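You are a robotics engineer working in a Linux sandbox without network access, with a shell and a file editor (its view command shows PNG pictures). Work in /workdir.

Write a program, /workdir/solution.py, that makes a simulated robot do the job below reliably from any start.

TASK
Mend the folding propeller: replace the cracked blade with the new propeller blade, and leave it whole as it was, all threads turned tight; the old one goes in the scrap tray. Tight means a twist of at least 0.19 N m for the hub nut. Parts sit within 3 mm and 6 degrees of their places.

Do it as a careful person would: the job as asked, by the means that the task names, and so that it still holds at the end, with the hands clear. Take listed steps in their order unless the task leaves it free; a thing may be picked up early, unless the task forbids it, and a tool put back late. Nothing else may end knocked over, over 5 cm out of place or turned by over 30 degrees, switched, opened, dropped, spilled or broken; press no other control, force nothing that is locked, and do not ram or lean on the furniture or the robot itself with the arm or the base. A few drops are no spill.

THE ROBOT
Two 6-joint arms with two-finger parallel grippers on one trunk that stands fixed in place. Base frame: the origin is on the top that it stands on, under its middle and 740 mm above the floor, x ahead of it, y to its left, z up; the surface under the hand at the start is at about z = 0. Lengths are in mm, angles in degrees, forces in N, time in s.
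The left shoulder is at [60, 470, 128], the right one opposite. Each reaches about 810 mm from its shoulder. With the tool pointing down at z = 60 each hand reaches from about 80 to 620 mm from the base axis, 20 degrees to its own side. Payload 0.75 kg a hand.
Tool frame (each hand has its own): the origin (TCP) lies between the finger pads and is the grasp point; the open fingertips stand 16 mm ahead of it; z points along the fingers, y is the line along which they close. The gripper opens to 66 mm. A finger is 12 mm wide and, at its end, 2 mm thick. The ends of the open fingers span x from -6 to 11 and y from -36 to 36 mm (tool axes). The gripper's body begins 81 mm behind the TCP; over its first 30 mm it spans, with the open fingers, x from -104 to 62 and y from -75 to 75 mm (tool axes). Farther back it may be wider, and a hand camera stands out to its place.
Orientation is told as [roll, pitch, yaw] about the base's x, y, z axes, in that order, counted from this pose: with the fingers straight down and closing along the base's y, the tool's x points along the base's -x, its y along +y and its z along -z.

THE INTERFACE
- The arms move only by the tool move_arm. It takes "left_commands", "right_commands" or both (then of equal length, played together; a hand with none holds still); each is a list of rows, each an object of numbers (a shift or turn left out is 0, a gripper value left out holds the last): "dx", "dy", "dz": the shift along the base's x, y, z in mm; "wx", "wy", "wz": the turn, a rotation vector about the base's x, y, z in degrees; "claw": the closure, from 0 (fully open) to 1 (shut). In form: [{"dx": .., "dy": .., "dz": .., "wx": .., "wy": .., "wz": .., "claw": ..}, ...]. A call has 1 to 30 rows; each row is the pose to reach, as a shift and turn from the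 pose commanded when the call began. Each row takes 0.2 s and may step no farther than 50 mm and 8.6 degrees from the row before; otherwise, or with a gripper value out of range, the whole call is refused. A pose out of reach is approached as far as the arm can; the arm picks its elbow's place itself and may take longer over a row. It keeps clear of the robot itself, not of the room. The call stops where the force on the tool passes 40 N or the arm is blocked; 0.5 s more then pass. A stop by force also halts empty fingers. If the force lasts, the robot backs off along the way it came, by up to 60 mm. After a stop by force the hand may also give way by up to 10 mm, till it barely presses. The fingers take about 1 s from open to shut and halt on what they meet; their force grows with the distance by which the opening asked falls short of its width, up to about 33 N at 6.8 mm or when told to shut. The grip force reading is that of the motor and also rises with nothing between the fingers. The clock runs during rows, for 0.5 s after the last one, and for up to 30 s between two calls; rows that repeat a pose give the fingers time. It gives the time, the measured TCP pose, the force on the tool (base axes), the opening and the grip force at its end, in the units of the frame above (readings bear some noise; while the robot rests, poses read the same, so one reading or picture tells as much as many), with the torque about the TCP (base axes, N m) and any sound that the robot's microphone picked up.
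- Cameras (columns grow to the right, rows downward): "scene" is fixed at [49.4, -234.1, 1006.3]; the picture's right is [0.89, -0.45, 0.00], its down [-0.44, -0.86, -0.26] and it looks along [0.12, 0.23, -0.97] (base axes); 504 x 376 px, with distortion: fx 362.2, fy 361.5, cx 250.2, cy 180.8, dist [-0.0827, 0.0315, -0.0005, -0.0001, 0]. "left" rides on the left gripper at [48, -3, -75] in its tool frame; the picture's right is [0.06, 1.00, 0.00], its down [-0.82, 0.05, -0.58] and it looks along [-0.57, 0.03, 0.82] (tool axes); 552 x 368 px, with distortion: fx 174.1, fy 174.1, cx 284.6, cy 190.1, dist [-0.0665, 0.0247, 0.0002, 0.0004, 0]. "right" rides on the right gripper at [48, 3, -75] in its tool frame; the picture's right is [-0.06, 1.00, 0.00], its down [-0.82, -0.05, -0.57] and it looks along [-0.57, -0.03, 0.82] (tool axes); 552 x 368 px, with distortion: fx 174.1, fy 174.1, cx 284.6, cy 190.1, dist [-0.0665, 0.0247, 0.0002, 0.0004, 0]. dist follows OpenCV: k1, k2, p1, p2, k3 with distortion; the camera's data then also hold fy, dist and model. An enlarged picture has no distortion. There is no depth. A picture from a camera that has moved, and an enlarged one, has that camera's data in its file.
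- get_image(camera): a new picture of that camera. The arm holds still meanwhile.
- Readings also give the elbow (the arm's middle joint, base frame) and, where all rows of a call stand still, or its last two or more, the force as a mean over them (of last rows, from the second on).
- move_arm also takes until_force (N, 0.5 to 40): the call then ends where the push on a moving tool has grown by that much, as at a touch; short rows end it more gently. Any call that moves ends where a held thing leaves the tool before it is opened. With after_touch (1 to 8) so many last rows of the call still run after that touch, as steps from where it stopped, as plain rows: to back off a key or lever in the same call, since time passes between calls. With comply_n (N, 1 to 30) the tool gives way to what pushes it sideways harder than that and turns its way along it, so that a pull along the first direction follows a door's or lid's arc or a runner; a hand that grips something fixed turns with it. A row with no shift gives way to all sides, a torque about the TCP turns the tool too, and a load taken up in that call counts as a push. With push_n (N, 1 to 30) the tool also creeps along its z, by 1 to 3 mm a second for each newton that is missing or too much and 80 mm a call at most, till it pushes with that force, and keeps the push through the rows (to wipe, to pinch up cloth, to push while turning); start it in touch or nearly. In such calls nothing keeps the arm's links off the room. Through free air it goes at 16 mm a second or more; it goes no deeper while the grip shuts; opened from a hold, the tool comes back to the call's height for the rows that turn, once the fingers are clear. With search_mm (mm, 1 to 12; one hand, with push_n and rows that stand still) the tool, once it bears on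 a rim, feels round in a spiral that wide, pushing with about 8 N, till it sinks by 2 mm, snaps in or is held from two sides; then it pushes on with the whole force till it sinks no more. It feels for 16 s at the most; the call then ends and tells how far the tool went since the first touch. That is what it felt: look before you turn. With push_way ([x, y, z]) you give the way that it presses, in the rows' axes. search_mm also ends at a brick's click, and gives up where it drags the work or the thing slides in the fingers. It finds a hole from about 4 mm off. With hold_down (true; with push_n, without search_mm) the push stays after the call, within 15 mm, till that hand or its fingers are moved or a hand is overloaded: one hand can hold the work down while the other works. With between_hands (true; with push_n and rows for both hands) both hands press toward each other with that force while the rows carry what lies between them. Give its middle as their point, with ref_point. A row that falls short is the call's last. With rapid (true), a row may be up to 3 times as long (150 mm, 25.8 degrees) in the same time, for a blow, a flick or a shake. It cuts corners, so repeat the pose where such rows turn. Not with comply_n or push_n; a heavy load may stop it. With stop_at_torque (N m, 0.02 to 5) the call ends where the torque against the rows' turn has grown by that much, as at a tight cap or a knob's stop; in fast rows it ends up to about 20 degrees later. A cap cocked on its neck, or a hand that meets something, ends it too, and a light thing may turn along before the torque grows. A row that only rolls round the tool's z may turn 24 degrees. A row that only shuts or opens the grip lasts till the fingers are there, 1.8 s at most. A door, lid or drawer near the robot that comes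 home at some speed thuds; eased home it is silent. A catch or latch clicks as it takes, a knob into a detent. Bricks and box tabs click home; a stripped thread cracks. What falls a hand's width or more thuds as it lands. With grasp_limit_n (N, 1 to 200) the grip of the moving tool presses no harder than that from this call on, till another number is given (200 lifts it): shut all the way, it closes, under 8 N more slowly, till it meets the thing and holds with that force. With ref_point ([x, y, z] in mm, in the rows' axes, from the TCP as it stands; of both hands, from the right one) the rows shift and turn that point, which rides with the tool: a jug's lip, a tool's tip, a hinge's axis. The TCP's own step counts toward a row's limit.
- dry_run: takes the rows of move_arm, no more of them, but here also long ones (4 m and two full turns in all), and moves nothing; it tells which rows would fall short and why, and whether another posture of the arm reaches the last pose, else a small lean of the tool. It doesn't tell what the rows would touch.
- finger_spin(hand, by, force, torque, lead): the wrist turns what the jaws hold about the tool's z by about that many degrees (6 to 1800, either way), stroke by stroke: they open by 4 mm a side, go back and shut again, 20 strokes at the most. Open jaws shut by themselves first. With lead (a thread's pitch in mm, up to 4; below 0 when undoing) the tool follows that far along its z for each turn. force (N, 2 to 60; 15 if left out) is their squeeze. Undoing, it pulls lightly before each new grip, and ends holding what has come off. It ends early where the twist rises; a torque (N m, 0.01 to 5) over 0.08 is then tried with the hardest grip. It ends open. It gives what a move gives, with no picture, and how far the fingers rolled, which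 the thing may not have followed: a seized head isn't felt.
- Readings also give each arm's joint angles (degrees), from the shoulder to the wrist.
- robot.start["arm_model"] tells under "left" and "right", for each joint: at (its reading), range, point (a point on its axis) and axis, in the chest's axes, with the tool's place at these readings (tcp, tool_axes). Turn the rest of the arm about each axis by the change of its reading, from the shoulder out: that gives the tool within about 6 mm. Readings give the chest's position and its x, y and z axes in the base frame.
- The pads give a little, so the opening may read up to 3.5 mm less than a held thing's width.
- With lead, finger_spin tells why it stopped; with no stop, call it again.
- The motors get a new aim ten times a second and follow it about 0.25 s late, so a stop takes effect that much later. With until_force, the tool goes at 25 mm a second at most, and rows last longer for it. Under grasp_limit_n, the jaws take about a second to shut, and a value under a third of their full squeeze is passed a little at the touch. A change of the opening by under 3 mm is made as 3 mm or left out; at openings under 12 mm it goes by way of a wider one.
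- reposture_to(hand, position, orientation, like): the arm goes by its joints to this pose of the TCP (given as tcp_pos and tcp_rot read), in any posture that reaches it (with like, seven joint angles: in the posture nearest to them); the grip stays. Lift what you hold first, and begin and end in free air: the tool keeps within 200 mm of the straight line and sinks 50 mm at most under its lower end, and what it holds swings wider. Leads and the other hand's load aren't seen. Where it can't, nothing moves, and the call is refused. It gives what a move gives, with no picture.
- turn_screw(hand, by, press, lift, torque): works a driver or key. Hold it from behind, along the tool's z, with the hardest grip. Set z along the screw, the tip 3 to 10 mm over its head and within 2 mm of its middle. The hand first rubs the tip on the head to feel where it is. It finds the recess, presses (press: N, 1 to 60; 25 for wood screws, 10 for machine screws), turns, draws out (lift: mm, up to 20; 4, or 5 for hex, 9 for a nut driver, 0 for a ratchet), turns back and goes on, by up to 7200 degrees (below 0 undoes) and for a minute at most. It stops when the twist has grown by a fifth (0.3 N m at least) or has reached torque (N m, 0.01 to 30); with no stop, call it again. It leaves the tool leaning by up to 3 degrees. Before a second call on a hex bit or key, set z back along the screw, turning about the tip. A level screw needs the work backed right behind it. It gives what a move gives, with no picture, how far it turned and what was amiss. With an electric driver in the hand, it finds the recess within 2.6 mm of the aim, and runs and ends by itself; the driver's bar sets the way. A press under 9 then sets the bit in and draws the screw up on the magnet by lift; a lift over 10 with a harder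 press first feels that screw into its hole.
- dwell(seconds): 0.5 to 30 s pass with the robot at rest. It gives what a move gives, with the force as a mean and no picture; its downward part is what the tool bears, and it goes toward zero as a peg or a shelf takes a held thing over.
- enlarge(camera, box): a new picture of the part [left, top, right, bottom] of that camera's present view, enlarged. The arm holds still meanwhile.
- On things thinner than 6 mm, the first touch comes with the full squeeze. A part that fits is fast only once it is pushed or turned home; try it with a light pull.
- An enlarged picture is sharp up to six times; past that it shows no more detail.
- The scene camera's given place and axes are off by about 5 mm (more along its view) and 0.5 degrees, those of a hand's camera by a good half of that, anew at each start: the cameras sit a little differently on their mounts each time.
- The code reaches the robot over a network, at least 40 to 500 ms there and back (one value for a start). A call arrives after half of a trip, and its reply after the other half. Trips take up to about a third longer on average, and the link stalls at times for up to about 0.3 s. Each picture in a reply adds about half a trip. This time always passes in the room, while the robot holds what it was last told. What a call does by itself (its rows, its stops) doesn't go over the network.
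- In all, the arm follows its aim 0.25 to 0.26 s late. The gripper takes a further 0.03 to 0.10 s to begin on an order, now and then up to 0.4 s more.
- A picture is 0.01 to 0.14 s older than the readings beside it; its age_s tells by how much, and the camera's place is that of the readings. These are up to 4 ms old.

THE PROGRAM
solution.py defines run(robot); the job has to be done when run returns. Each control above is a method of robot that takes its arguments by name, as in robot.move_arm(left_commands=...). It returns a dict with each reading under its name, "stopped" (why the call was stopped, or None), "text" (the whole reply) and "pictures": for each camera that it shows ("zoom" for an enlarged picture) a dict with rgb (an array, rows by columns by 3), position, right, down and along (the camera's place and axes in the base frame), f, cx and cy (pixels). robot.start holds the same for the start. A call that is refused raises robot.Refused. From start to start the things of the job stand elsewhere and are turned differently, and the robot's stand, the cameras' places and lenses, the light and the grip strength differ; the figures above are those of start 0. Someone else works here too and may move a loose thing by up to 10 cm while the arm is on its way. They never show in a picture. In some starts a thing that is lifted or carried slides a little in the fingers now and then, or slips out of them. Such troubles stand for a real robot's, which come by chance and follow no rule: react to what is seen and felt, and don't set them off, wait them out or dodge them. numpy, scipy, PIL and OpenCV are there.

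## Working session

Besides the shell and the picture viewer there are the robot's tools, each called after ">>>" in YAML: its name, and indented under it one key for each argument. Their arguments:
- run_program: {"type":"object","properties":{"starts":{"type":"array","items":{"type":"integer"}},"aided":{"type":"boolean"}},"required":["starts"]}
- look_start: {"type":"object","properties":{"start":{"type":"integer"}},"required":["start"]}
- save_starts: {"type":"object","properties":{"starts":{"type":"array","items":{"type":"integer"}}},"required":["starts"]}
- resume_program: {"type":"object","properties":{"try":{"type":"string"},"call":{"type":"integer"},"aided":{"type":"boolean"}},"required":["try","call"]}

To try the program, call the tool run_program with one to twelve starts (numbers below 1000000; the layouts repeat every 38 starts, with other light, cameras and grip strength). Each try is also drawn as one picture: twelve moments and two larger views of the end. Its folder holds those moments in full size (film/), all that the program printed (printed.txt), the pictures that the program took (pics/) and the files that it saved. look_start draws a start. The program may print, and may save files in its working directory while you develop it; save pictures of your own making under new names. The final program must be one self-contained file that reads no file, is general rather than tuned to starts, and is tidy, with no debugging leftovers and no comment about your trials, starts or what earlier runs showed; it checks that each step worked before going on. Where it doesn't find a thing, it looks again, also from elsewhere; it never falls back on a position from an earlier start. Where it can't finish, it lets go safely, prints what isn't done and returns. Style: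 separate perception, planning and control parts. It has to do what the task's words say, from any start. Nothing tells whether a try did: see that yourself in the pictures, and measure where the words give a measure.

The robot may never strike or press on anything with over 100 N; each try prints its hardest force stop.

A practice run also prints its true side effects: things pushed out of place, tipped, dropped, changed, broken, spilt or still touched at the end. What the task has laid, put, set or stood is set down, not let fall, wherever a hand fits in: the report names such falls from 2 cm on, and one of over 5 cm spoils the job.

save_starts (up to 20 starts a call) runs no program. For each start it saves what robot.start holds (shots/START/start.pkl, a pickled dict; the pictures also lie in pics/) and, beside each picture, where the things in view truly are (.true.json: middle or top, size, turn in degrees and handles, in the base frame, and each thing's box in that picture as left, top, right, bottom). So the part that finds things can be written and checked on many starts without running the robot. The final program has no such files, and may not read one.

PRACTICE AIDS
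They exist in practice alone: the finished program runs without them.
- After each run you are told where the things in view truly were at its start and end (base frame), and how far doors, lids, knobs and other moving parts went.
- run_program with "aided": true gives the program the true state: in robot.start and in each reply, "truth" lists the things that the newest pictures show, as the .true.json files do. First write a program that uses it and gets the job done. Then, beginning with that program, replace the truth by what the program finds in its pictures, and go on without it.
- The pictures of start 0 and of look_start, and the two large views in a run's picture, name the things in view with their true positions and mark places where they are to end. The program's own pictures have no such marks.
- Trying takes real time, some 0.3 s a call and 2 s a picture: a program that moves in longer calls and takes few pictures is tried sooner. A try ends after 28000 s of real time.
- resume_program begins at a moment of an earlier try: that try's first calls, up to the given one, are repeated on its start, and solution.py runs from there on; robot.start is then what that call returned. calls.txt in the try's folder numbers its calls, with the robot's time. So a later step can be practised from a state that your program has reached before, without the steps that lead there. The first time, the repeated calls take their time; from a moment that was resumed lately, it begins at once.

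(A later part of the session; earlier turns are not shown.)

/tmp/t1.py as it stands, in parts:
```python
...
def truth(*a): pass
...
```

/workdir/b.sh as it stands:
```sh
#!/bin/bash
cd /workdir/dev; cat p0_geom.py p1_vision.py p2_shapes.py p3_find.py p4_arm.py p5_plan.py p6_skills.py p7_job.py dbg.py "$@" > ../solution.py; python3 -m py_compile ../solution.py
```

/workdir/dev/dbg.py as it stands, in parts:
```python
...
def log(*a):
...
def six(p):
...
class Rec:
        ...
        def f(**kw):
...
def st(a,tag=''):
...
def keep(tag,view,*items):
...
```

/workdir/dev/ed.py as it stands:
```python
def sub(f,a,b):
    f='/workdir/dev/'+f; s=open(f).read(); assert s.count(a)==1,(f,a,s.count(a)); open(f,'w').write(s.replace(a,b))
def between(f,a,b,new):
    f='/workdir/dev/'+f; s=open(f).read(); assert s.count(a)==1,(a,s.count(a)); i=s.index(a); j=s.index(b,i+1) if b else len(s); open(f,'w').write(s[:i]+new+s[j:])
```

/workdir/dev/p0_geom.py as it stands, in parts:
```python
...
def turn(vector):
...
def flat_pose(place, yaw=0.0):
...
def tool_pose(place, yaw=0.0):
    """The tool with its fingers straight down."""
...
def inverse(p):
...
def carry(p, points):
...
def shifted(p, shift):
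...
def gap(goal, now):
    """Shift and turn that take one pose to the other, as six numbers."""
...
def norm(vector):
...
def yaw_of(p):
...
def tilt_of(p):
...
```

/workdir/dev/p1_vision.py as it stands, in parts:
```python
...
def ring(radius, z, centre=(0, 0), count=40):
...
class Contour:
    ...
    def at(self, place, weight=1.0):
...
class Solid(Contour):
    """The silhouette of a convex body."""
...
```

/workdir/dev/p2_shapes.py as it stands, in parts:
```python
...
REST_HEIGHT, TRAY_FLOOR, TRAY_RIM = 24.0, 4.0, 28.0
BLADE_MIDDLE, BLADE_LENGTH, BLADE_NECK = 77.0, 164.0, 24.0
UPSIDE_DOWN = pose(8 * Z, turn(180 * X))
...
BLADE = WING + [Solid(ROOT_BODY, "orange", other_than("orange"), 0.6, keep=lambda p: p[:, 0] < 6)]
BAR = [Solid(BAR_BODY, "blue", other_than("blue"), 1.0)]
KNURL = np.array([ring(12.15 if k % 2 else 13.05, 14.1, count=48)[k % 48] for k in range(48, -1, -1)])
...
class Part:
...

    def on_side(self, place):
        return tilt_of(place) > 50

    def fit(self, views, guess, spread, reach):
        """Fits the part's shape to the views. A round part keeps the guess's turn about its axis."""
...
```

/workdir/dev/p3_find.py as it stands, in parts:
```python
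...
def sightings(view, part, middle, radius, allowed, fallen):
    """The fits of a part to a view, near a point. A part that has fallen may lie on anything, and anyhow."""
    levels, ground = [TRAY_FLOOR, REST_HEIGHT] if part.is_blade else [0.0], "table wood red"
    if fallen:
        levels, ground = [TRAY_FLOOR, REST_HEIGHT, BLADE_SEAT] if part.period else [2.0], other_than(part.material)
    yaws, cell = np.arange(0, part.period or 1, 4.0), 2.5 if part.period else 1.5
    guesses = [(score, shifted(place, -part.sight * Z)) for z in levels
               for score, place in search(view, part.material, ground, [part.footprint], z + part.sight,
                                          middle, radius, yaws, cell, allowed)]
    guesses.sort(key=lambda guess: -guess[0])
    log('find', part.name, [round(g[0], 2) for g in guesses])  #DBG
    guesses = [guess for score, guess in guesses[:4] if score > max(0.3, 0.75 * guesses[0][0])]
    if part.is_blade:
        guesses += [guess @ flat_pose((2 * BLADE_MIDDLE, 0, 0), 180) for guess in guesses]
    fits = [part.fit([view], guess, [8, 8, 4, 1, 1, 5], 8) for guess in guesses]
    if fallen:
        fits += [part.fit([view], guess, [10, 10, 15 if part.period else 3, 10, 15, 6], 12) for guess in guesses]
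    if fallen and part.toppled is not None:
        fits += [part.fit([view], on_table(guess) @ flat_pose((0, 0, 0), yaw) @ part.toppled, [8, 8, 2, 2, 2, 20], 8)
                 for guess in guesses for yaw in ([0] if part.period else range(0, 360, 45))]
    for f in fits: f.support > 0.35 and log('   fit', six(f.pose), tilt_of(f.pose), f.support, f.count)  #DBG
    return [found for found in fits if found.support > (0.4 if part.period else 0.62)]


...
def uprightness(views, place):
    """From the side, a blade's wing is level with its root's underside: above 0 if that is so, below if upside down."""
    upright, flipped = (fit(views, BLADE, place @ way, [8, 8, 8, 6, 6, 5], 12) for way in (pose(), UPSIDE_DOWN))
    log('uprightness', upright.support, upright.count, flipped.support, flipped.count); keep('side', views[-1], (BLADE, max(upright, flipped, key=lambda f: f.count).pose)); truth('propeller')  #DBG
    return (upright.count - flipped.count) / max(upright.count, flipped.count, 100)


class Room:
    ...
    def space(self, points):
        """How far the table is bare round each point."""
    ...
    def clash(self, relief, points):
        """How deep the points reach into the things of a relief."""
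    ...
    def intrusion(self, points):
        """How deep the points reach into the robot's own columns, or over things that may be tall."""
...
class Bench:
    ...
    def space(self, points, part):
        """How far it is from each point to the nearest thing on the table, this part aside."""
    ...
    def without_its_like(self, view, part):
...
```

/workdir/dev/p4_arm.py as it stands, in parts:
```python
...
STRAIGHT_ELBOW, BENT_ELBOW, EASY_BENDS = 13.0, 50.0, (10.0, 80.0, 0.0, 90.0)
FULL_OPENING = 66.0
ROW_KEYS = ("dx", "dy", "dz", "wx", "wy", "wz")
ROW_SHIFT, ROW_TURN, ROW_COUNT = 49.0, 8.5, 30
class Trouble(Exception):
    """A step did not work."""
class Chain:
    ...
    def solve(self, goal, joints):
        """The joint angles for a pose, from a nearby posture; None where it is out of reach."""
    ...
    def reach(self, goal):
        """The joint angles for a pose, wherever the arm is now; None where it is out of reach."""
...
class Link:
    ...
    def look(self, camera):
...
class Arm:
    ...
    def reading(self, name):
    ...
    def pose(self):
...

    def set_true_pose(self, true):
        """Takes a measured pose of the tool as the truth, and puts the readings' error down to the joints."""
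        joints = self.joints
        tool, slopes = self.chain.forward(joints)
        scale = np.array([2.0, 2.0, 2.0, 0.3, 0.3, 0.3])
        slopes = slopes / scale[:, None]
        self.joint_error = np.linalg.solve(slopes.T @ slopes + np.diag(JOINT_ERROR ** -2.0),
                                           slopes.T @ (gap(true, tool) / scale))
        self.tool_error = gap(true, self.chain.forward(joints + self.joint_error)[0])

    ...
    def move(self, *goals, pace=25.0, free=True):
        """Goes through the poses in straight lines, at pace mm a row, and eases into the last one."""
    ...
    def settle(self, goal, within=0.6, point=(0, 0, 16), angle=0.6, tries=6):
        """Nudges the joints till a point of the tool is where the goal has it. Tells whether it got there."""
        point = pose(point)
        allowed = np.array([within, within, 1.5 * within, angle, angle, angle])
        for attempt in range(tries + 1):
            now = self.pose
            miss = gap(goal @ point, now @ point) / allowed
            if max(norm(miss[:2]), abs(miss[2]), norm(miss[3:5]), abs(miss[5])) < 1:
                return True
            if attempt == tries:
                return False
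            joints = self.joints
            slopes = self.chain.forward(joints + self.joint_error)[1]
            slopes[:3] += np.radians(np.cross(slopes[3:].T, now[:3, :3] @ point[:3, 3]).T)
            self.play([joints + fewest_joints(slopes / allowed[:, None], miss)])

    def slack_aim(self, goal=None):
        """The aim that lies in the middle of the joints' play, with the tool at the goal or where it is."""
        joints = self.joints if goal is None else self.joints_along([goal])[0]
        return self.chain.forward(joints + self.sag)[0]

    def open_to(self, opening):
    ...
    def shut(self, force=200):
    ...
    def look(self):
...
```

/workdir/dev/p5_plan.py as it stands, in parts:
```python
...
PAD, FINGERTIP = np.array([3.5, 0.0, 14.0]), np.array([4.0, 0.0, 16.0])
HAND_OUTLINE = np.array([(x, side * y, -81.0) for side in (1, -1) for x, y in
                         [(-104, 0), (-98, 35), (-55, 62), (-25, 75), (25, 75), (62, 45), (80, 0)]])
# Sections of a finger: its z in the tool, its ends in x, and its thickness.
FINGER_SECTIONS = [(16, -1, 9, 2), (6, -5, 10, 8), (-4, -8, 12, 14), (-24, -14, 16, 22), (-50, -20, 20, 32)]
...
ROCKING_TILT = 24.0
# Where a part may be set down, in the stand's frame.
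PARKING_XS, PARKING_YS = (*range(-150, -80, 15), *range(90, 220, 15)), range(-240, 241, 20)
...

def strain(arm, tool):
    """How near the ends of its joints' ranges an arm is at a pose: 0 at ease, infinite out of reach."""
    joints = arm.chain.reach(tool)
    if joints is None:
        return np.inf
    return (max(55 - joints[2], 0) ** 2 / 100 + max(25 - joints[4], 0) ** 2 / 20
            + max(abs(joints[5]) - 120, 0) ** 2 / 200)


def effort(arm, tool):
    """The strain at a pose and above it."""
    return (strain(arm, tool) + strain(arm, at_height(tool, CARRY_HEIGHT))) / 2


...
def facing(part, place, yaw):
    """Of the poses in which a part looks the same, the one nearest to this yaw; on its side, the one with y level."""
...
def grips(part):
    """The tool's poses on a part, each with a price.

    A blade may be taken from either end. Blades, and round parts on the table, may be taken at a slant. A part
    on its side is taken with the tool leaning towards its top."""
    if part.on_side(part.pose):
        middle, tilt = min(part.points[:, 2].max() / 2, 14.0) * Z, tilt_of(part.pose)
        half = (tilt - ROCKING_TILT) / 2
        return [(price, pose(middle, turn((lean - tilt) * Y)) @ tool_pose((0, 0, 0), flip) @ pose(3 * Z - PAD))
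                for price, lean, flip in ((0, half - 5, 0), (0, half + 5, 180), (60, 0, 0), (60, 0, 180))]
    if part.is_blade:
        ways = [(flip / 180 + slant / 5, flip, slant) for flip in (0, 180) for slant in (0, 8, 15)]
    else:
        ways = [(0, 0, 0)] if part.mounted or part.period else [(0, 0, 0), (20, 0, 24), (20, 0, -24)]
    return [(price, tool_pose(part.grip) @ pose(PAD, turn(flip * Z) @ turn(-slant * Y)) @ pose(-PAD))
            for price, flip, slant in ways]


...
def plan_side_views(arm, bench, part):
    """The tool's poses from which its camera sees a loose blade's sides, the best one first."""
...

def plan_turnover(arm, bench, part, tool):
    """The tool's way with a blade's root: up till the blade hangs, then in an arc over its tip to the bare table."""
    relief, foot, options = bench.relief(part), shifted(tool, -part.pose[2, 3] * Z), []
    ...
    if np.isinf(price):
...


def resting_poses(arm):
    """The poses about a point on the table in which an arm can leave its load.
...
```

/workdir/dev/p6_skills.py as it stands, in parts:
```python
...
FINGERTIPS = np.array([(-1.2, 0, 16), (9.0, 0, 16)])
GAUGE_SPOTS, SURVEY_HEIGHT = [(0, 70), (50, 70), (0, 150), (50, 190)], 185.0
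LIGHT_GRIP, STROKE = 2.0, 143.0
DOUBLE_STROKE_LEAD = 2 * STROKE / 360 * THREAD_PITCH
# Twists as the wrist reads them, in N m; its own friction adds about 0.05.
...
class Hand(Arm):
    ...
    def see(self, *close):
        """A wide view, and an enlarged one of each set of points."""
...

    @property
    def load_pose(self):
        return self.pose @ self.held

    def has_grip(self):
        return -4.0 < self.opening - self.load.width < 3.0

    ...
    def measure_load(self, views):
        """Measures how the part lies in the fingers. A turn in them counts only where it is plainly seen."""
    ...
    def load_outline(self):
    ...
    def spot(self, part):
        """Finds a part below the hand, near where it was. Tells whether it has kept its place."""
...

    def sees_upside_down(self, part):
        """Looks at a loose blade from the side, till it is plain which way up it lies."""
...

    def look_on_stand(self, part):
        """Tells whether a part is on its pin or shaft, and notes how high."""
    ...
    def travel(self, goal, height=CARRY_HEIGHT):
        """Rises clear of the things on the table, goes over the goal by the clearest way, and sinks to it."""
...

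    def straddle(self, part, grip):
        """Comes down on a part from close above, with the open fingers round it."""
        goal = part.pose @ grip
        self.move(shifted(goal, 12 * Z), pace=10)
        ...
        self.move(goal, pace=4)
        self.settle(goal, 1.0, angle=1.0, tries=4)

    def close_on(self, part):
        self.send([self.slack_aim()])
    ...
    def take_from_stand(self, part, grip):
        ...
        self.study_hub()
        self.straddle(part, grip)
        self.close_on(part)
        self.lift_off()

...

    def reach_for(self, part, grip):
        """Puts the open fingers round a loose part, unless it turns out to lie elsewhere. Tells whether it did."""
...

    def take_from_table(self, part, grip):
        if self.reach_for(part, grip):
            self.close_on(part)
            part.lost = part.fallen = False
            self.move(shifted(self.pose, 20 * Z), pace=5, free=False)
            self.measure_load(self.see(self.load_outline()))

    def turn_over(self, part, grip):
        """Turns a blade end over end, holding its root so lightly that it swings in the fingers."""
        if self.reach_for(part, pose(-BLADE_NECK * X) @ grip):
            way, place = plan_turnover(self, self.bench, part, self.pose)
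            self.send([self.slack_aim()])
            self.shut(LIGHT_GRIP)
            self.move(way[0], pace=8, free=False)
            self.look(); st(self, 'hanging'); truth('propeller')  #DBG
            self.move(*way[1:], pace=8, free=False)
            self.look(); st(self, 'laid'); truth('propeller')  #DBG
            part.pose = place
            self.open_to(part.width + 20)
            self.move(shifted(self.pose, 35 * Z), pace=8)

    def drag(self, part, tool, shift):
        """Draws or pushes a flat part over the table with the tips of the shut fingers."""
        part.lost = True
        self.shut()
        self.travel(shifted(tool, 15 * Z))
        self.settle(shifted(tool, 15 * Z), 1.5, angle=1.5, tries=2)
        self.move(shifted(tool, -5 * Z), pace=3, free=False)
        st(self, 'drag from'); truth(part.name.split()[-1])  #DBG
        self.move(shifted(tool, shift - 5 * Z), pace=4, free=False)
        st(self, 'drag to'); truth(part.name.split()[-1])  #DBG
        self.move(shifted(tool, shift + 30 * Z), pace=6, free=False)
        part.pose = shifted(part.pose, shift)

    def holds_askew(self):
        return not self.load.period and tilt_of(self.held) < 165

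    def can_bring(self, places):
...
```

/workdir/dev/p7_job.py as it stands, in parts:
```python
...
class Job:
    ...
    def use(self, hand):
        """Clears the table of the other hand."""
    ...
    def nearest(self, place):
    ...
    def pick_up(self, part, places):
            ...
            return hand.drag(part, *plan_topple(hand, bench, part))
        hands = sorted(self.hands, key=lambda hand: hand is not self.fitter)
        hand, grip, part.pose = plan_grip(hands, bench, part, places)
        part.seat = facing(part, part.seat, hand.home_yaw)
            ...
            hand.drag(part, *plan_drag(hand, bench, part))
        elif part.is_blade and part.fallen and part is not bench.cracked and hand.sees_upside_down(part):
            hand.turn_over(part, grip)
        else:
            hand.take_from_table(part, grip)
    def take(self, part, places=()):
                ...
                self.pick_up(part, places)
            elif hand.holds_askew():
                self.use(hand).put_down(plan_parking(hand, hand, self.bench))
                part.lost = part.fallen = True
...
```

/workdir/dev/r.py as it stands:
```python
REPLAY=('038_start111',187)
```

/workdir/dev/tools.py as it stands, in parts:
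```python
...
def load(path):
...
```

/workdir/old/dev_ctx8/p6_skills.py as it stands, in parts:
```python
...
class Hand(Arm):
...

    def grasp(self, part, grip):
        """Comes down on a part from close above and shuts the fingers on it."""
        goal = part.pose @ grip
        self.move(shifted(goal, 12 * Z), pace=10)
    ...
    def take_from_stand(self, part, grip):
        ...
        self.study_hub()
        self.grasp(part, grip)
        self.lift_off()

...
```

View /workdir/runs/040_start111/film.png

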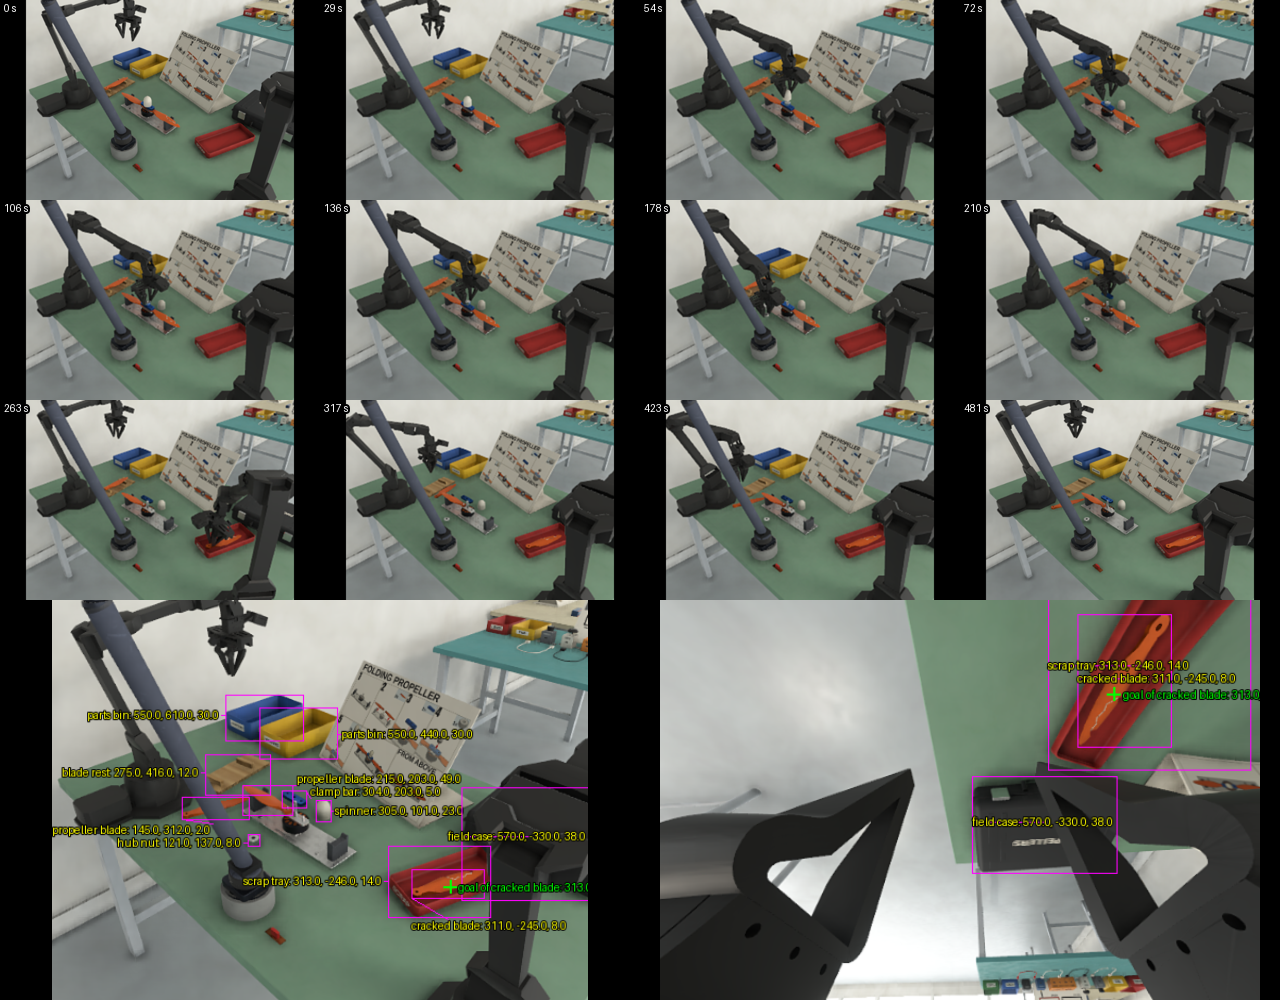

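```bash
cd /workdir; grep -h -A1 "drag from\|drag to" runs/0[0-3]*/log.txt | grep -v "^--" | cut -c1-170 | head -60
```

```text
#144 drag from left [279.44  67.13  24.97   0.48  -0.74 -90.63] F [1.1, -3.3, 22.3] T [0.43, 0.31, 0.13] w 0.00 g 22.70 t 255.90
#144    truth clamp bar [280.0, 67.0, 5.0] -89.00 180
#145 drag to left [332.88  62.98  25.57   0.01  -1.   -90.99] F [-15.8, 13.1, 17.2] T [-0.14, -0.08, 0.11] w 0.00 g 22.40 t 260.10
#145    truth clamp bar [334.0, 64.0, 5.0] -89.00 180
#191 drag from right [ 134.8  -130.58   21.34   -0.14   -0.52   90.27] F [-0.5, 1.1, 23.7] T [-0.72, 0.07, 0.12] w 0.00 g 25.90 t 301.60
#191    truth propeller blade [146.0, 313.0, 28.0] 16.00 0
#192 drag to right [  81.26 -150.43   21.99   -0.13   -2.05   90.15] F [5.3, 12.0, 7.0] T [-0.52, 0.04, 0.05] w 0.00 g 26.20 t 305.60
#192    truth propeller blade [146.0, 313.0, 28.0] 16.00 0
#212 drag from left [328.48   7.85  22.67  -0.18   0.19 -89.97] F [2.7, -5.8, 5.6] T [0.32, 0.08, 0.03] w 0.00 g 26.00 t 377.20
#212    truth clamp bar [321.0, -16.0, 12.0] 6.00 90
#213 drag to left [332.38 -27.76  23.09  -0.4    0.59 -90.12] F [-13.5, 26.6, -1.2] T [-0.29, -0.21, -0.03] w 0.00 g 25.50 t 380.00
#213    truth clamp bar [324.0, -46.0, 5.0] 0.00 0
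```

```bash
cd /workdir/dev; cat > /tmp/e.py <<'E'
exec(open('/workdir/dev/ed.py').read())
sub('p2_shapes.py','77.0, 164.0, 24.0','77.0, 164.0, 17.0')
sub('p6_skills.py','''        self.move(shifted(tool, -5 * Z), pace=3, free=False)
        st(self, 'drag from'); truth(part.name.split()[-1])  #DBG
        self.move(shifted(tool, shift - 5 * Z), pace=4, free=False)
''','''        for height in np.arange(9, -6, -2.0):
            pressing = shifted(tool, height * Z)
            self.move(pressing, pace=2, free=False)
            st(self, f'press {height}')  #DBG
            if self.reading("force")[2] > DRAG_FORCE:
                break
        st(self, 'drag from'); truth(part.name.split()[-1])  #DBG
        self.move(pressing, shifted(pressing, shift), pace=4, free=False)
''')
sub('p6_skills.py','''LIGHT_GRIP, STROKE = 2.0, 143.0
''','''LIGHT_GRIP, DRAG_FORCE = 2.0, 16.0
STROKE = 143.0
''')
E
python3 /tmp/e.py; cd ..; ./b.sh r.py
```

```text
(no output)
```

>>> resume_program:
  try: "038_start111"
  call: 187
  aided: true

```text
start 111: the program ran to its end; ended at 680 s after 146 calls; force stops 2, the hardest at 54 N; side effects: none; picture: runs/041_start111/film.png
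truly, at the start (base frame, mm): propeller blade middle [277.0, 416.0, 28.0], turned 8.0 degrees; propeller blade middle [215.0, 203.0, 49.0], turned 90.0 degrees; clamp bar middle [215.0, 100.0, 57.0], turned -90.0 degrees; spinner middle [215.0, 100.0, 85.0], turned -90.0 degrees; cracked blade middle [215.0, -3.0, 49.0], turned -90.0 degrees; scrap tray top [313.0, -246.0, 4.0], turned -110.0 degrees; field case middle [570.0, -330.0, 38.0], turned -90.0 degrees; blade rest middle [275.0, 416.0, 12.0], turned -82.0 degrees; scrap tray middle [313.0, -246.0, 14.0], turned -110.0 degrees; parts bin middle [550.0, 440.0, 30.0], turned -90.0 degrees; leaflet middle [560.0, 94.0, 133.0], turned -102.0 degrees; parts bin middle [550.0, 610.0, 30.0], turned -90.0 degrees
truly, at the end (base frame, mm): propeller blade middle [385.0, -174.0, 19.0], turned -84.0 degrees; propeller blade middle [215.0, 203.0, 49.0], turned 90.0 degrees; clamp bar middle [304.0, 203.0, 5.0], turned -90.0 degrees; hub nut middle [121.0, 137.0, 8.0], turned 104.0 degrees; spinner middle [305.0, 101.0, 23.0], turned -90.0 degrees; cracked blade middle [311.0, -245.0, 8.0], turned -21.0 degrees; scrap tray top [313.0, -246.0, 4.0], turned -110.0 degrees; blade rest middle [277.0, 424.0, 12.0], turned -79.0 degrees; parts bin middle [550.0, 440.0, 30.0], turned -90.0 degrees; scrap tray middle [313.0, -246.0, 14.0], turned -110.0 degrees; parts bin middle [550.0, 610.0, 30.0], turned -90.0 degrees; field case middle [570.0, -330.0, 38.0], turned -90.0 degrees
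Could not fit the new blade: the left arm did not get there: stopped in row 5 (left hand): the held thing left the tool; the commanded pose is now the measured one.
Could not fit the new blade: the left arm did not get there: stopped in row 1 (left hand): the force on the tool passed its limit at 40 N (the readings are from after the stop); the commanded pose is now the measured one.
Could not fit the new blade: the left arm did not get there: stopped in row 1 (left hand): the force on the tool passed its limit at 54 N (the readings are from after the stop); the commanded pose is now the measured one.
Could not fit the new blade: the left hand cannot reach [389. -90.  58.].
Looking further: the left hand cannot reach [390. -91. 135.].
Could not fit the new blade: the left hand cannot reach [390. -91. 135.].
Not done: fit the new blade; keep the good blade in its place; fit the clamp bar; start the hub nut; turn the hub nut tight; press the spinner on.
```

```bash
cd /workdir; cat > show.sh <<'E'
#!/bin/bash
# show.sh run from-pattern
sed -n "/$2/,\$p" /workdir/runs/$1/log.txt | grep -v '   fit' | grep -v 'truth \(clamp\|hub\|spinner\|cracked\|scrap\|parts\|field\|leaflet\|blade rest\|copper\)' | grep -v ', 49.0\] ' | cut -c1-190
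E
chmod +x show.sh; ./show.sh 041_start111 '^#187 grip' | head -70
```

```text
#187 grip new blade left [20.5  0.  17.5  0.   0.   0. ] [205.43 332.18 -12.48 -17.63  -6.19  15.66] 5.16
#191 uprightness 0.70 154 0.93 200
#191    truth propeller blade [286.0, 349.0, 2.0] 11.00 177
#194 find new blade [0.8, 0.78, 0.58, 0.57, 0.43, 0.43, 0.36, 0.35, 0.34]
#194    truth propeller blade [286.0, 349.0, 2.0] 11.00 177
#198 close new blade [205.09 341.58  -0.05  -1.24  -0.39  12.55] [-0.22  1.49  0.51  3.04  0.28 -0.24] 0.91 341 [0.08 0.04 0.21 0.46 0.19 0.06]
#202 turnover [np.float64(127.8), np.float64(180.7), np.float64(57.8), np.float64(6.0), np.float64(5.0), np.float64(32.0), np.float64(34.0), np.float64(246.8), np.float64(inf)]
#206 hanging left [207.72 344.46 199.41  -2.34  -1.47  12.49] F [1.1, -1.2, -8.6] T [-0.14, -0.29, -0.06] w 19.20 g 3.90 t 390.80
#206    truth propeller blade [244.0, 313.0, 124.0] -36.00 114
#209 laid left [368.58 377.79  18.63  -1.87  -1.06  12.21] F [-3.8, -0.9, 15.5] T [0.22, 0.23, -0.04] w 19.60 g 2.80 t 401.00
#209    truth propeller blade [448.0, 354.0, 4.0] -12.00 180
#214 find new blade [0.72, 0.72, 0.62, 0.61, 0.5, 0.49, 0.43, 0.4, 0.39]
#214    truth propeller blade [449.0, 354.0, 2.0] -12.00 177
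#214 grip new blade left [20.5  0.  17.5  0.   0.   0. ] [368.99 375.09   1.41  -9.5   -0.32  -9.79] 0.00
#219 uprightness 0.59 127 0.96 206
#219    truth propeller blade [449.0, 354.0, 2.0] -12.00 177
#222 find new blade [0.75, 0.75, 0.57, 0.57, 0.43, 0.41, 0.41, 0.34, 0.3]
#222    truth propeller blade [449.0, 354.0, 2.0] -12.00 177
#226 close new blade [367.73 376.79   4.27  -0.68  -1.17 -10.13] [-0.43  1.74 -3.61 -0.84 -2.29 -0.05] 0.80 303 [0.08 0.07 0.24 0.56 0.25 0.07]
#231 STOPPED move_arm stopped in row 1 (left hand): the force on the tool passed its limit at 40 N (the readings are from after the 
#232 TROUBLE the left arm did not get there: stopped in row 1 (left hand): the force on the tool passed its limit at 40 N (the readings are from after the stop); the commanded pose is now th
#232    truth propeller blade [449.0, 354.0, 2.0] -12.00 177
#239 find new blade [0.71, 0.69, 0.6, 0.59, 0.48, 0.48, 0.43, 0.36, 0.34]
#239    truth propeller blade [449.0, 354.0, 2.0] -12.00 177
#239 grip new blade left [20.5  0.  17.5  0.   0.   0. ] [367.89 373.76   0.31 -12.26  -1.86  -9.29] 0.00
#244 uprightness 0.63 134 0.94 205
#244    truth propeller blade [449.0, 354.0, 2.0] -12.00 177
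#247 find new blade [0.72, 0.72, 0.54, 0.54, 0.41, 0.38, 0.37, 0.36, 0.3]
#247    truth propeller blade [449.0, 354.0, 2.0] -12.00 177
#251 close new blade [367.77 376.12   4.1   -2.26  -1.48  -9.98] [ 0.11  1.06 -0.29  2.64 -1.61 -0.16] 0.76 286 [0.09 0.08 0.24 0.58 0.29 0.09]
#259 turnover [np.float64(48.7), 6.0, 4.0, np.float64(86.4), np.float64(101.6), np.float64(73.0), np.float64(78.7), np.float64(36.0), np.float64(38.4)]
#263 hanging left [370.36 377.56 194.91  -2.35  -0.92 -10.37] F [1.3, 0.3, -8.7] T [-0.07, -0.3, 0.0] w 19.90 g 2.40 t 512.90
#263    truth propeller blade [409.0, 341.0, 121.0] -40.00 125
#266 laid left [424.95 225.69  20.24  -2.81  -1.09 -69.78] F [-6.8, 5.6, 31.2] T [0.58, 0.5, 0.23] w 19.90 g 2.50 t 525.40
#266    truth propeller blade [429.0, 143.0, 4.0] -86.00 180
#267 STOPPED move_arm stopped in row 1 (left hand): the force on the tool passed its limit at 54 N (the readings are from after the 
#268 TROUBLE the left arm did not get there: stopped in row 1 (left hand): the force on the tool passed its limit at 54 N (the readings are from after the stop); the commanded pose is now th
#268    truth propeller blade [429.0, 142.0, 2.0] -85.00 177
#275 find new blade [0.56, 0.55, 0.46, 0.46, 0.41, 0.37, 0.37, 0.36, 0.33]
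#275    truth propeller blade [429.0, 142.0, 2.0] -84.00 177
#275 grip new blade left [20.5  0.  17.5  0.   0.   0. ] [418.43 224.27   5.61  -8.19  -1.05 -81.98] 0.00
#279 uprightness 0.71 164 1.00 221
#279    truth propeller blade [429.0, 142.0, 2.0] -84.00 177
#282 find new blade [0.46, 0.44, 0.44, 0.37, 0.36, 0.33, 0.33, 0.23, 0.23]
#282    truth propeller blade [429.0, 142.0, 2.0] -84.00 177
#286 close new blade [419.31 227.08   5.1   -1.38  -3.2  -81.76] [ 0.98  1.88  0.46  6.78 -4.32 -0.16] 0.45 170 [0.08 0.16 0.22 2.07 0.79 0.37]
#291 turnover [np.float64(31.8), np.float64(32.6), np.float64(174.6), 2.0, np.float64(48.5), np.float64(132.7), np.float64(172.5), np.float64(190.9), np.float64(113.8)]
#295 hanging left [419.81 224.49 200.96  -0.79  -3.13 -81.92] F [-0.6, -1.2, -8.6] T [-0.22, -0.21, -0.03] w 20.70 g 3.80 t 584.80
#295    truth propeller blade [430.0, 144.0, 182.0] -84.00 178
#298 laid left [ 358.51   70.49   19.84   -0.52   -2.91 -111.63] F [4.6, -3.6, 13.7] T [0.32, 0.22, -0.02] w 20.70 g 3.90 t 596.00
#298    truth propeller blade [326.0, -6.0, 4.0] -114.00 180
#303 find new blade [0.82, 0.81, 0.68, 0.68, 0.55, 0.55, 0.44, 0.43, 0.36]
#303    truth propeller blade [327.0, -6.0, 2.0] -113.00 177
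#303 grip new blade left [20.5  0.  17.5  0.   0.   0. ] [ 358.47   72.6     9.78    4.29    1.89 -112.55] 0.00
#307 uprightness 0.72 167 0.96 210
#307    truth propeller blade [327.0, -6.0, 2.0] -113.00 177
#310 find new blade [0.89, 0.87, 0.68, 0.68, 0.49, 0.49, 0.44, 0.41, 0.4]
#310    truth propeller blade [327.0, -6.0, 2.0] -113.00 177
#314 close new blade [ 359.73   74.49    4.76   -0.03   -0.42 -112.12] [ 0.36  0.91 -2.71 -0.96  0.95  0.13] 0.81 307 [0.07 0.07 0.23 0.25 0.54 0.07]
#316 turnover [np.float64(inf), np.float64(296.6), np.float64(107.9), np.float64(165.7), np.float64(12.3), np.float64(10.6), np.float64(86.0), np.float64(122.9), np.float64(155.5)]
#320 hanging left [ 358.4    70.21  199.68    0.13   -0.49 -111.61] F [-12.5, 19.6, -9.1] T [-0.29, -0.13, -0.07] w 20.70 g 3.60 t 644.80
#320    truth propeller blade [328.0, -6.0, 181.0] -113.00 177
#323 laid left [382.69 -91.63  22.9    6.06 -15.02 -82.94] F [9.2, -13.7, 16.8] T [0.54, 0.45, -0.08] w 20.70 g 3.80 t 656.20
#323    truth propeller blade [385.0, -174.0, 21.0] -84.00 168
#324 TROUBLE the left hand cannot reach [389. -90.  58.] 657.70
#324    truth propeller blade [385.0, -174.0, 19.0] -84.00 169
#328 TROUBLE the left hand cannot reach [390. -91. 135.] 667.60
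#328    truth propeller blade [385.0, -174.0, 19.0] -84.00 169
```

```bash
cd /workdir/dev; cat > /tmp/e.py <<'E'
exec(open('/workdir/dev/ed.py').read())
sub('p2_shapes.py','''BLADE_MIDDLE, BLADE_LENGTH, BLADE_NECK = 77.0, 164.0, 17.0
UPSIDE_DOWN = pose(8 * Z, turn(180 * X))
''','''BLADE_MIDDLE, BLADE_LENGTH, ROOT_MIDDLE = 77.0, 164.0, 4 * Z
''')
sub('p2_shapes.py','''BAR = [Solid(''','''INVERTED_BLADE = [contour.at(pose(2 * ROOT_MIDDLE, turn(180 * X))) for contour in BLADE]
BAR = [Solid(''')
sub('p2_shapes.py','''    def on_side(self, place):
''','''    @property
    def inverted(self):
        return self.shape is INVERTED_BLADE

    def on_side(self, place):
''')
sub('p3_find.py','''(fit(views, BLADE, place @ way, [8, 8, 8, 6, 6, 5], 12) for way in (pose(), UPSIDE_DOWN))''','''(fit(views, shape, place, [8, 8, 8, 6, 6, 5], 12) for shape in (BLADE, INVERTED_BLADE))''')
sub('p3_find.py','''(BLADE, max(upright, flipped, key=lambda f: f.count).pose))''','''(BLADE, upright.pose) if upright.count > flipped.count else (INVERTED_BLADE, flipped.pose))''')
sub('p4_arm.py','''            miss = gap(goal @ point, now @ point) / allowed
''','''            miss = gap(goal @ point, now @ point) / allowed
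            if self.bears():
                miss[2] = max(miss[2], 0)
''')
sub('p4_arm.py','''    def set_true_pose(self, true):
''','''    def bears(self):
        """Whether the tool presses down on something, harder than the joints' friction accounts for."""
        return self.reading("force")[2] > BEARING_FORCE

    def set_true_pose(self, true):
''')
sub('p4_arm.py','''FULL_OPENING = 66.0
''','''FULL_OPENING, BEARING_FORCE = 66.0, 16.0
''')
sub('p4_arm.py','''    def slack_aim(self, goal=None):
''','''    def touch_down(self, goal):
        """Sinks from just above a pose till the tool bears on something. Gives the pose that it then aims for."""
        for height in np.arange(9, -6, -2.0):
            pressing = shifted(goal, height * Z)
            self.move(pressing, pace=2, free=False)
            st(self, f'press {height}')  #DBG
            if self.bears():
                break
        return pressing

    def slack_aim(self, goal=None):
''')
between('p6_skills.py','''        for height in np.arange(9, -6, -2.0):''','''        st(self, 'drag from')''','''        pressing = self.touch_down(tool)
''')
sub('p6_skills.py','''LIGHT_GRIP, DRAG_FORCE = 2.0, 16.0
STROKE = 143.0
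''','''LIGHT_GRIP, STROKE = 8.0, 143.0
''')
sub('p6_skills.py','''return -4.0 < self.opening - self.load.width < 3.0''','''return abs(self.opening - self.load.width) < 4.0''')
between('p6_skills.py','''    def sees_upside_down(''','''    def look_on_stand(''','''    def see_which_way_up(self, part):
        """Looks at a loose blade from its sides, till it is plain which way up it lies."""
        self.open_to(FULL_OPENING)
        evidence = 0.0
        for tool in plan_side_views(self, self.bench, part):
            self.travel(tool)
            close = self.see(carry(part.pose, 1.1 * part.points - 10 * X))[1]
            evidence += uprightness([self.bench.without_its_like(close, part)], part.pose)
            if abs(evidence) > PLAIN:
                break
        part.shape = INVERTED_BLADE if evidence < -PLAIN else BLADE

''')
sub('p6_skills.py','''GAUGE_SPOTS, SURVEY''','''PLAIN = 0.12
GAUGE_SPOTS, SURVEY''')
between('p6_skills.py','''    def reach_for(self''','''    def drag(self''','''    def take_from_table(self, part, grip):
        """Takes a loose part, unless it turns out to lie elsewhere; then it only notes the new place."""
        self.open_to(FULL_OPENING)
        self.travel(shifted(part.pose @ grip, 65 * Z))
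        if not self.spot(part):
            return
        part.lost = True
        self.open_to(part.width + 20)
        self.move(shifted(part.pose @ grip, 30 * Z), pace=10)
        views = self.see(carry(part.pose, 1.6 * part.bodies[0]))
        found = part.fit(views, part.pose, [5, 5, 4, 5, 5, 4] if tilt_of(part.pose) > 4 else [4, 4, 3, 1.5, 1.5, 3], 7)
        log('close', part.name, six(found.pose), gap(found.pose, part.pose), found.support, found.count, found.doubt); keep('close', views[-1], (part.shape, found.pose))  #DBG
        if found.support < 0.4:
            raise Trouble(f"the {part.name} is not where it was")
        part.pose = facing(part, found.pose, yaw_of(part.pose))
        self.grasp(part, grip)
        part.lost = part.fallen = False
        self.move(shifted(self.pose, 20 * Z), pace=5, free=False)
        self.measure_load(self.see(self.load_outline()))

    def turn_over(self):
        """Stands the blade on its tip, and lays it down the other way up while its root turns in a light grip."""
        part = self.load
        way, place = plan_turnover(self, self.bench)
        self.travel(way[0])
        self.load, part.pose, part.lost, part.fallen = None, place, True, True
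        self.move(*way[1:8], pace=12, free=False)
        self.look(); st(self, 'over'); truth('propeller')  #DBG
        self.shut(LIGHT_GRIP)
        self.move(*way[8:-1], shifted(way[-1], 12 * Z), pace=8, free=False)
        self.look(); st(self, 'laid'); truth('propeller')  #DBG
        self.touch_down(way[-1])
        self.open_to(part.width + 20)
        self.move(shifted(self.pose, 35 * Z), pace=8)
        part.shape = BLADE

''')
sub('p6_skills.py','''    def straddle(self, part, grip):
        """Comes down on a part from close above, with the open fingers round it."""
''','''    def grasp(self, part, grip):
        """Comes down on a part from close above and shuts the fingers on it."""
''')
sub('p6_skills.py','''        self.settle(goal, 1.0, angle=1.0, tries=4)
''','''        self.settle(goal, 1.0, angle=1.0, tries=4)
        self.close_on(part)
''')
sub('p6_skills.py','''        self.straddle(part, grip)
        self.close_on(part)
''','''        self.grasp(part, grip)
''')
sub('p7_job.py','''        elif part.is_blade and part.fallen and part is not bench.cracked and hand.sees_upside_down(part):
            hand.turn_over(part, grip)
''','')
sub('p7_job.py','''        hands = sorted(self.hands, key=lambda hand: hand is not self.fitter)
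''','''        if part.fallen and part in (bench.good, bench.new):
            self.use(self.nearest(part.pose)).see_which_way_up(part)
        hands = sorted(self.hands, key=lambda hand: hand is not self.fitter)
''')
sub('p7_job.py','''            elif hand.holds_askew():
''','''            elif part.inverted:
                self.use(hand).turn_over()
            elif hand.holds_askew():
''')
sub('p5_plan.py','''    if part.is_blade:
        ways =''','''    if part.inverted:
        return [(0, pose(ROOT_MIDDLE, turn(-ROOT_SLANT * Y)) @ tool_pose((1.5, 0, -0.5), flip) @ pose(-PAD))
                for flip in (0, 180)]
    if part.is_blade:
        ways =''')
sub('p5_plan.py','''    on its side is taken with the tool leaning towards its top."""''','''    on its side is taken with the tool leaning towards its top, an inverted blade by the middle of its root."""''')
sub('p5_plan.py','''# Where a part may be set down''','''# A blade that is to be turned over is taken at the first slant, and stood on its tip at the second.
ROOT_SLANT, PAST_UPRIGHT = 20.0, 15.0
# Where a part may be set down''')
between('p5_plan.py','''def strain(arm, tool):''','''def effort(''','''def joint_strain(joints):
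    """How near the ends of its joints' ranges an arm is: 0 at ease, infinite out of reach."""
    if joints is None:
        return np.inf
    return (max(55 - joints[2], 0) ** 2 / 100 + max(25 - joints[4], 0) ** 2 / 20
            + max(abs(joints[5]) - 120, 0) ** 2 / 200)


def strain(arm, tool):
    return joint_strain(arm.chain.reach(tool))


''')
between('p5_plan.py','''def plan_turnover(''','''def resting_poses(''','''def turnover(grip):
    """The tool's way that turns a blade over its tip, which stays at the origin; the root ends on the x axis."""
    def root(angle, rise=0.0):
        return turn(angle * Y) @ Z * BLADE_LENGTH + ROOT_MIDDLE + rise * Z

    grip = pose(-ROOT_MIDDLE) @ grip
    swing = [pose(root(PAST_UPRIGHT, 20), turn(angle * Y)) for angle in np.linspace(0, 90 + PAST_UPRIGHT, 8)]
    descent = [pose(root(angle), turn(lean * Y))
               for angle, lean in np.linspace((PAST_UPRIGHT, 90 + PAST_UPRIGHT), (90, ROOT_SLANT), 8)]
    return [place @ grip for place in swing], [place @ grip for place in descent]


def plan_turnover(arm, bench):
    """The tool's swing and descent that turn its load over on the bare table, and the pose in which it then lies."""
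    part, relief = arm.load, bench.relief(arm.load)
    swing, descent = turnover(inverse(arm.held))
    spine, spots = np.outer(np.linspace(-10, BLADE_LENGTH, 9), X), []
    for x, y, yaw in product(PARKING_XS[::2], PARKING_YS[::2], range(0, 360, 30)):
        middle = bench.stand @ flat_pose((x, y, 0), yaw)
        tip = middle @ pose(-BLADE_MIDDLE * X)
        if bench.space(carry(tip, spine), part).min() > 25:
            spots.append((norm(gap(middle, arm.pose)[:2]) / 40, tip))
    best, best_price = None, 100.0
    for price, tip in sorted(spots, key=lambda spot: spot[0]):
        joints = arm.chain.reach(tip @ swing[0])
        for tool in (tip @ tool for tool in swing + descent):
            if joints is None or price > best_price:
                break
            joints = arm.chain.solve(tool, joints)
            room = clash(bench, relief, tool, part.width) + bench.room.intrusion(carry(tool, WRIST_OUTLINE))
            price += (joint_strain(joints) + room) / 4
        if joints is not None and price < best_price:
            best, best_price = tip, price
    if best is None:
        raise Trouble(f"there is no room to turn the {part.name} over")
    log('turnover', six(best), best_price, len(spots))  #DBG
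    return [best @ tool for tool in swing], [best @ tool for tool in descent], best @ flat_pose(BLADE_LENGTH * X, 180)


''')
sub('p5_plan.py','''# Sections of a finger''','''WRIST_OUTLINE = np.vstack([HAND_OUTLINE, ring(45, -230, count=6)])
# Sections of a finger''')
sub('p6_skills.py','''        way, place = plan_turnover(self, self.bench)
        self.travel(way[0])
''','''        swing, descent, place = plan_turnover(self, self.bench)
        self.travel(swing[0])
''')
sub('p6_skills.py','*way[1:8]','*swing[1:]')
sub('p6_skills.py','*way[8:-1], shifted(way[-1], 12 * Z)','*descent[:-1], shifted(descent[-1], 12 * Z)')
sub('p6_skills.py','touch_down(way[-1])','touch_down(descent[-1])')
E
python3 /tmp/e.py; cd ..; ./b.sh r.py; python3 - <<'E'
import pickle
s=pickle.load(open('/workdir/shots/0/start.pkl','rb')); print(s['arm_model']['left'])
E
```

```text
{'at': [52.7, 22.64, 0.0, 54.78, -0.02, 103.33, 52.62], 'range': [[-175.0, 175.0], [-104.0, 70.0], [0.0, 0.0], [2.0, 178.0], [-175.0, 175.0], [-105.0, 126.0], [-175.0, 175.0]], 'point': [[60.0, 470.0, -48.0], [60.0, 470.0, 0.0], [60.0, 470.0, 0.0], [163.3, 334.4, 254.0], [281.6, 179.1, 297.6], [340.7, 101.5, 319.3], [339.9, 102.6, 214.6]], 'axis': [[0.0, 0.0, -1.0], [0.7955, 0.606, 0.0], [0.0, 0.0, 0.0], [0.7955, 0.606, 0.0], [-0.5914, 0.7764, -0.2178], [0.7954, 0.606, 0.0003], [0.0077, -0.0107, 0.9999]], 'slides': [False, False, False, False, False, False, False], 'tcp': [339.2, 103.6, 119.6], 'tool_axes': [[-1.0, 0.0005, 0.0069], [0.0005, 0.9999, 0.0107], [-0.0069, 0.0107, -0.9999]]}
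```

>>> resume_program:
  try: "038_start111"
  call: 187
  aided: true

```text
start 111: the program ran to its end; ended at 985 s after 423 calls; force stops 3, the hardest at 53 N; side effects: none; picture: runs/042_start111/film.png
truly, at the start (base frame, mm): propeller blade middle [277.0, 416.0, 28.0], turned 8.0 degrees; propeller blade middle [215.0, 203.0, 49.0], turned 90.0 degrees; clamp bar middle [215.0, 100.0, 57.0], turned -90.0 degrees; spinner middle [215.0, 100.0, 85.0], turned -90.0 degrees; cracked blade middle [215.0, -3.0, 49.0], turned -90.0 degrees; scrap tray top [313.0, -246.0, 4.0], turned -110.0 degrees; field case middle [570.0, -330.0, 38.0], turned -90.0 degrees; blade rest middle [275.0, 416.0, 12.0], turned -82.0 degrees; scrap tray middle [313.0, -246.0, 14.0], turned -110.0 degrees; parts bin middle [550.0, 440.0, 30.0], turned -90.0 degrees; leaflet middle [560.0, 94.0, 133.0], turned -102.0 degrees; parts bin middle [550.0, 610.0, 30.0], turned -90.0 degrees
truly, at the end (base frame, mm): propeller blade middle [215.0, -3.0, 49.0], turned -90.0 degrees; propeller blade middle [215.0, 203.0, 49.0], turned 90.0 degrees; clamp bar middle [215.0, 100.0, 57.0], turned -91.0 degrees; spinner middle [215.0, 100.0, 85.0], turned -90.0 degrees; cracked blade middle [311.0, -245.0, 8.0], turned -21.0 degrees; scrap tray top [313.0, -246.0, 4.0], turned -110.0 degrees; blade rest middle [275.0, 416.0, 12.0], turned -82.0 degrees; parts bin middle [550.0, 440.0, 30.0], turned -90.0 degrees; scrap tray middle [313.0, -246.0, 14.0], turned -110.0 degrees; parts bin middle [550.0, 610.0, 30.0], turned -90.0 degrees; field case middle [570.0, -330.0, 38.0], turned -90.0 degrees
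Could not fit the new blade: the left arm did not get there: stopped in row 5 (left hand): the held thing left the tool; the commanded pose is now the measured one.
Could not fit the new blade: the left arm did not get there: stopped in row 1 (left hand): the force on the tool passed its limit at 53 N (the readings are from after the stop); the commanded pose is now the measured one.
Could not fit the new blade: the left arm did not get there: stopped in row 1 (left hand): the force on the tool passed its limit at 47 N (the readings are from after the stop); the commanded pose is now the measured one.
Could not fit the new blade: the left arm did not get there: stopped in row 1 (left hand): the force on the tool passed its limit at 46 N (the readings are from after the stop); the commanded pose is now the measured one.
The propeller is mended.
```

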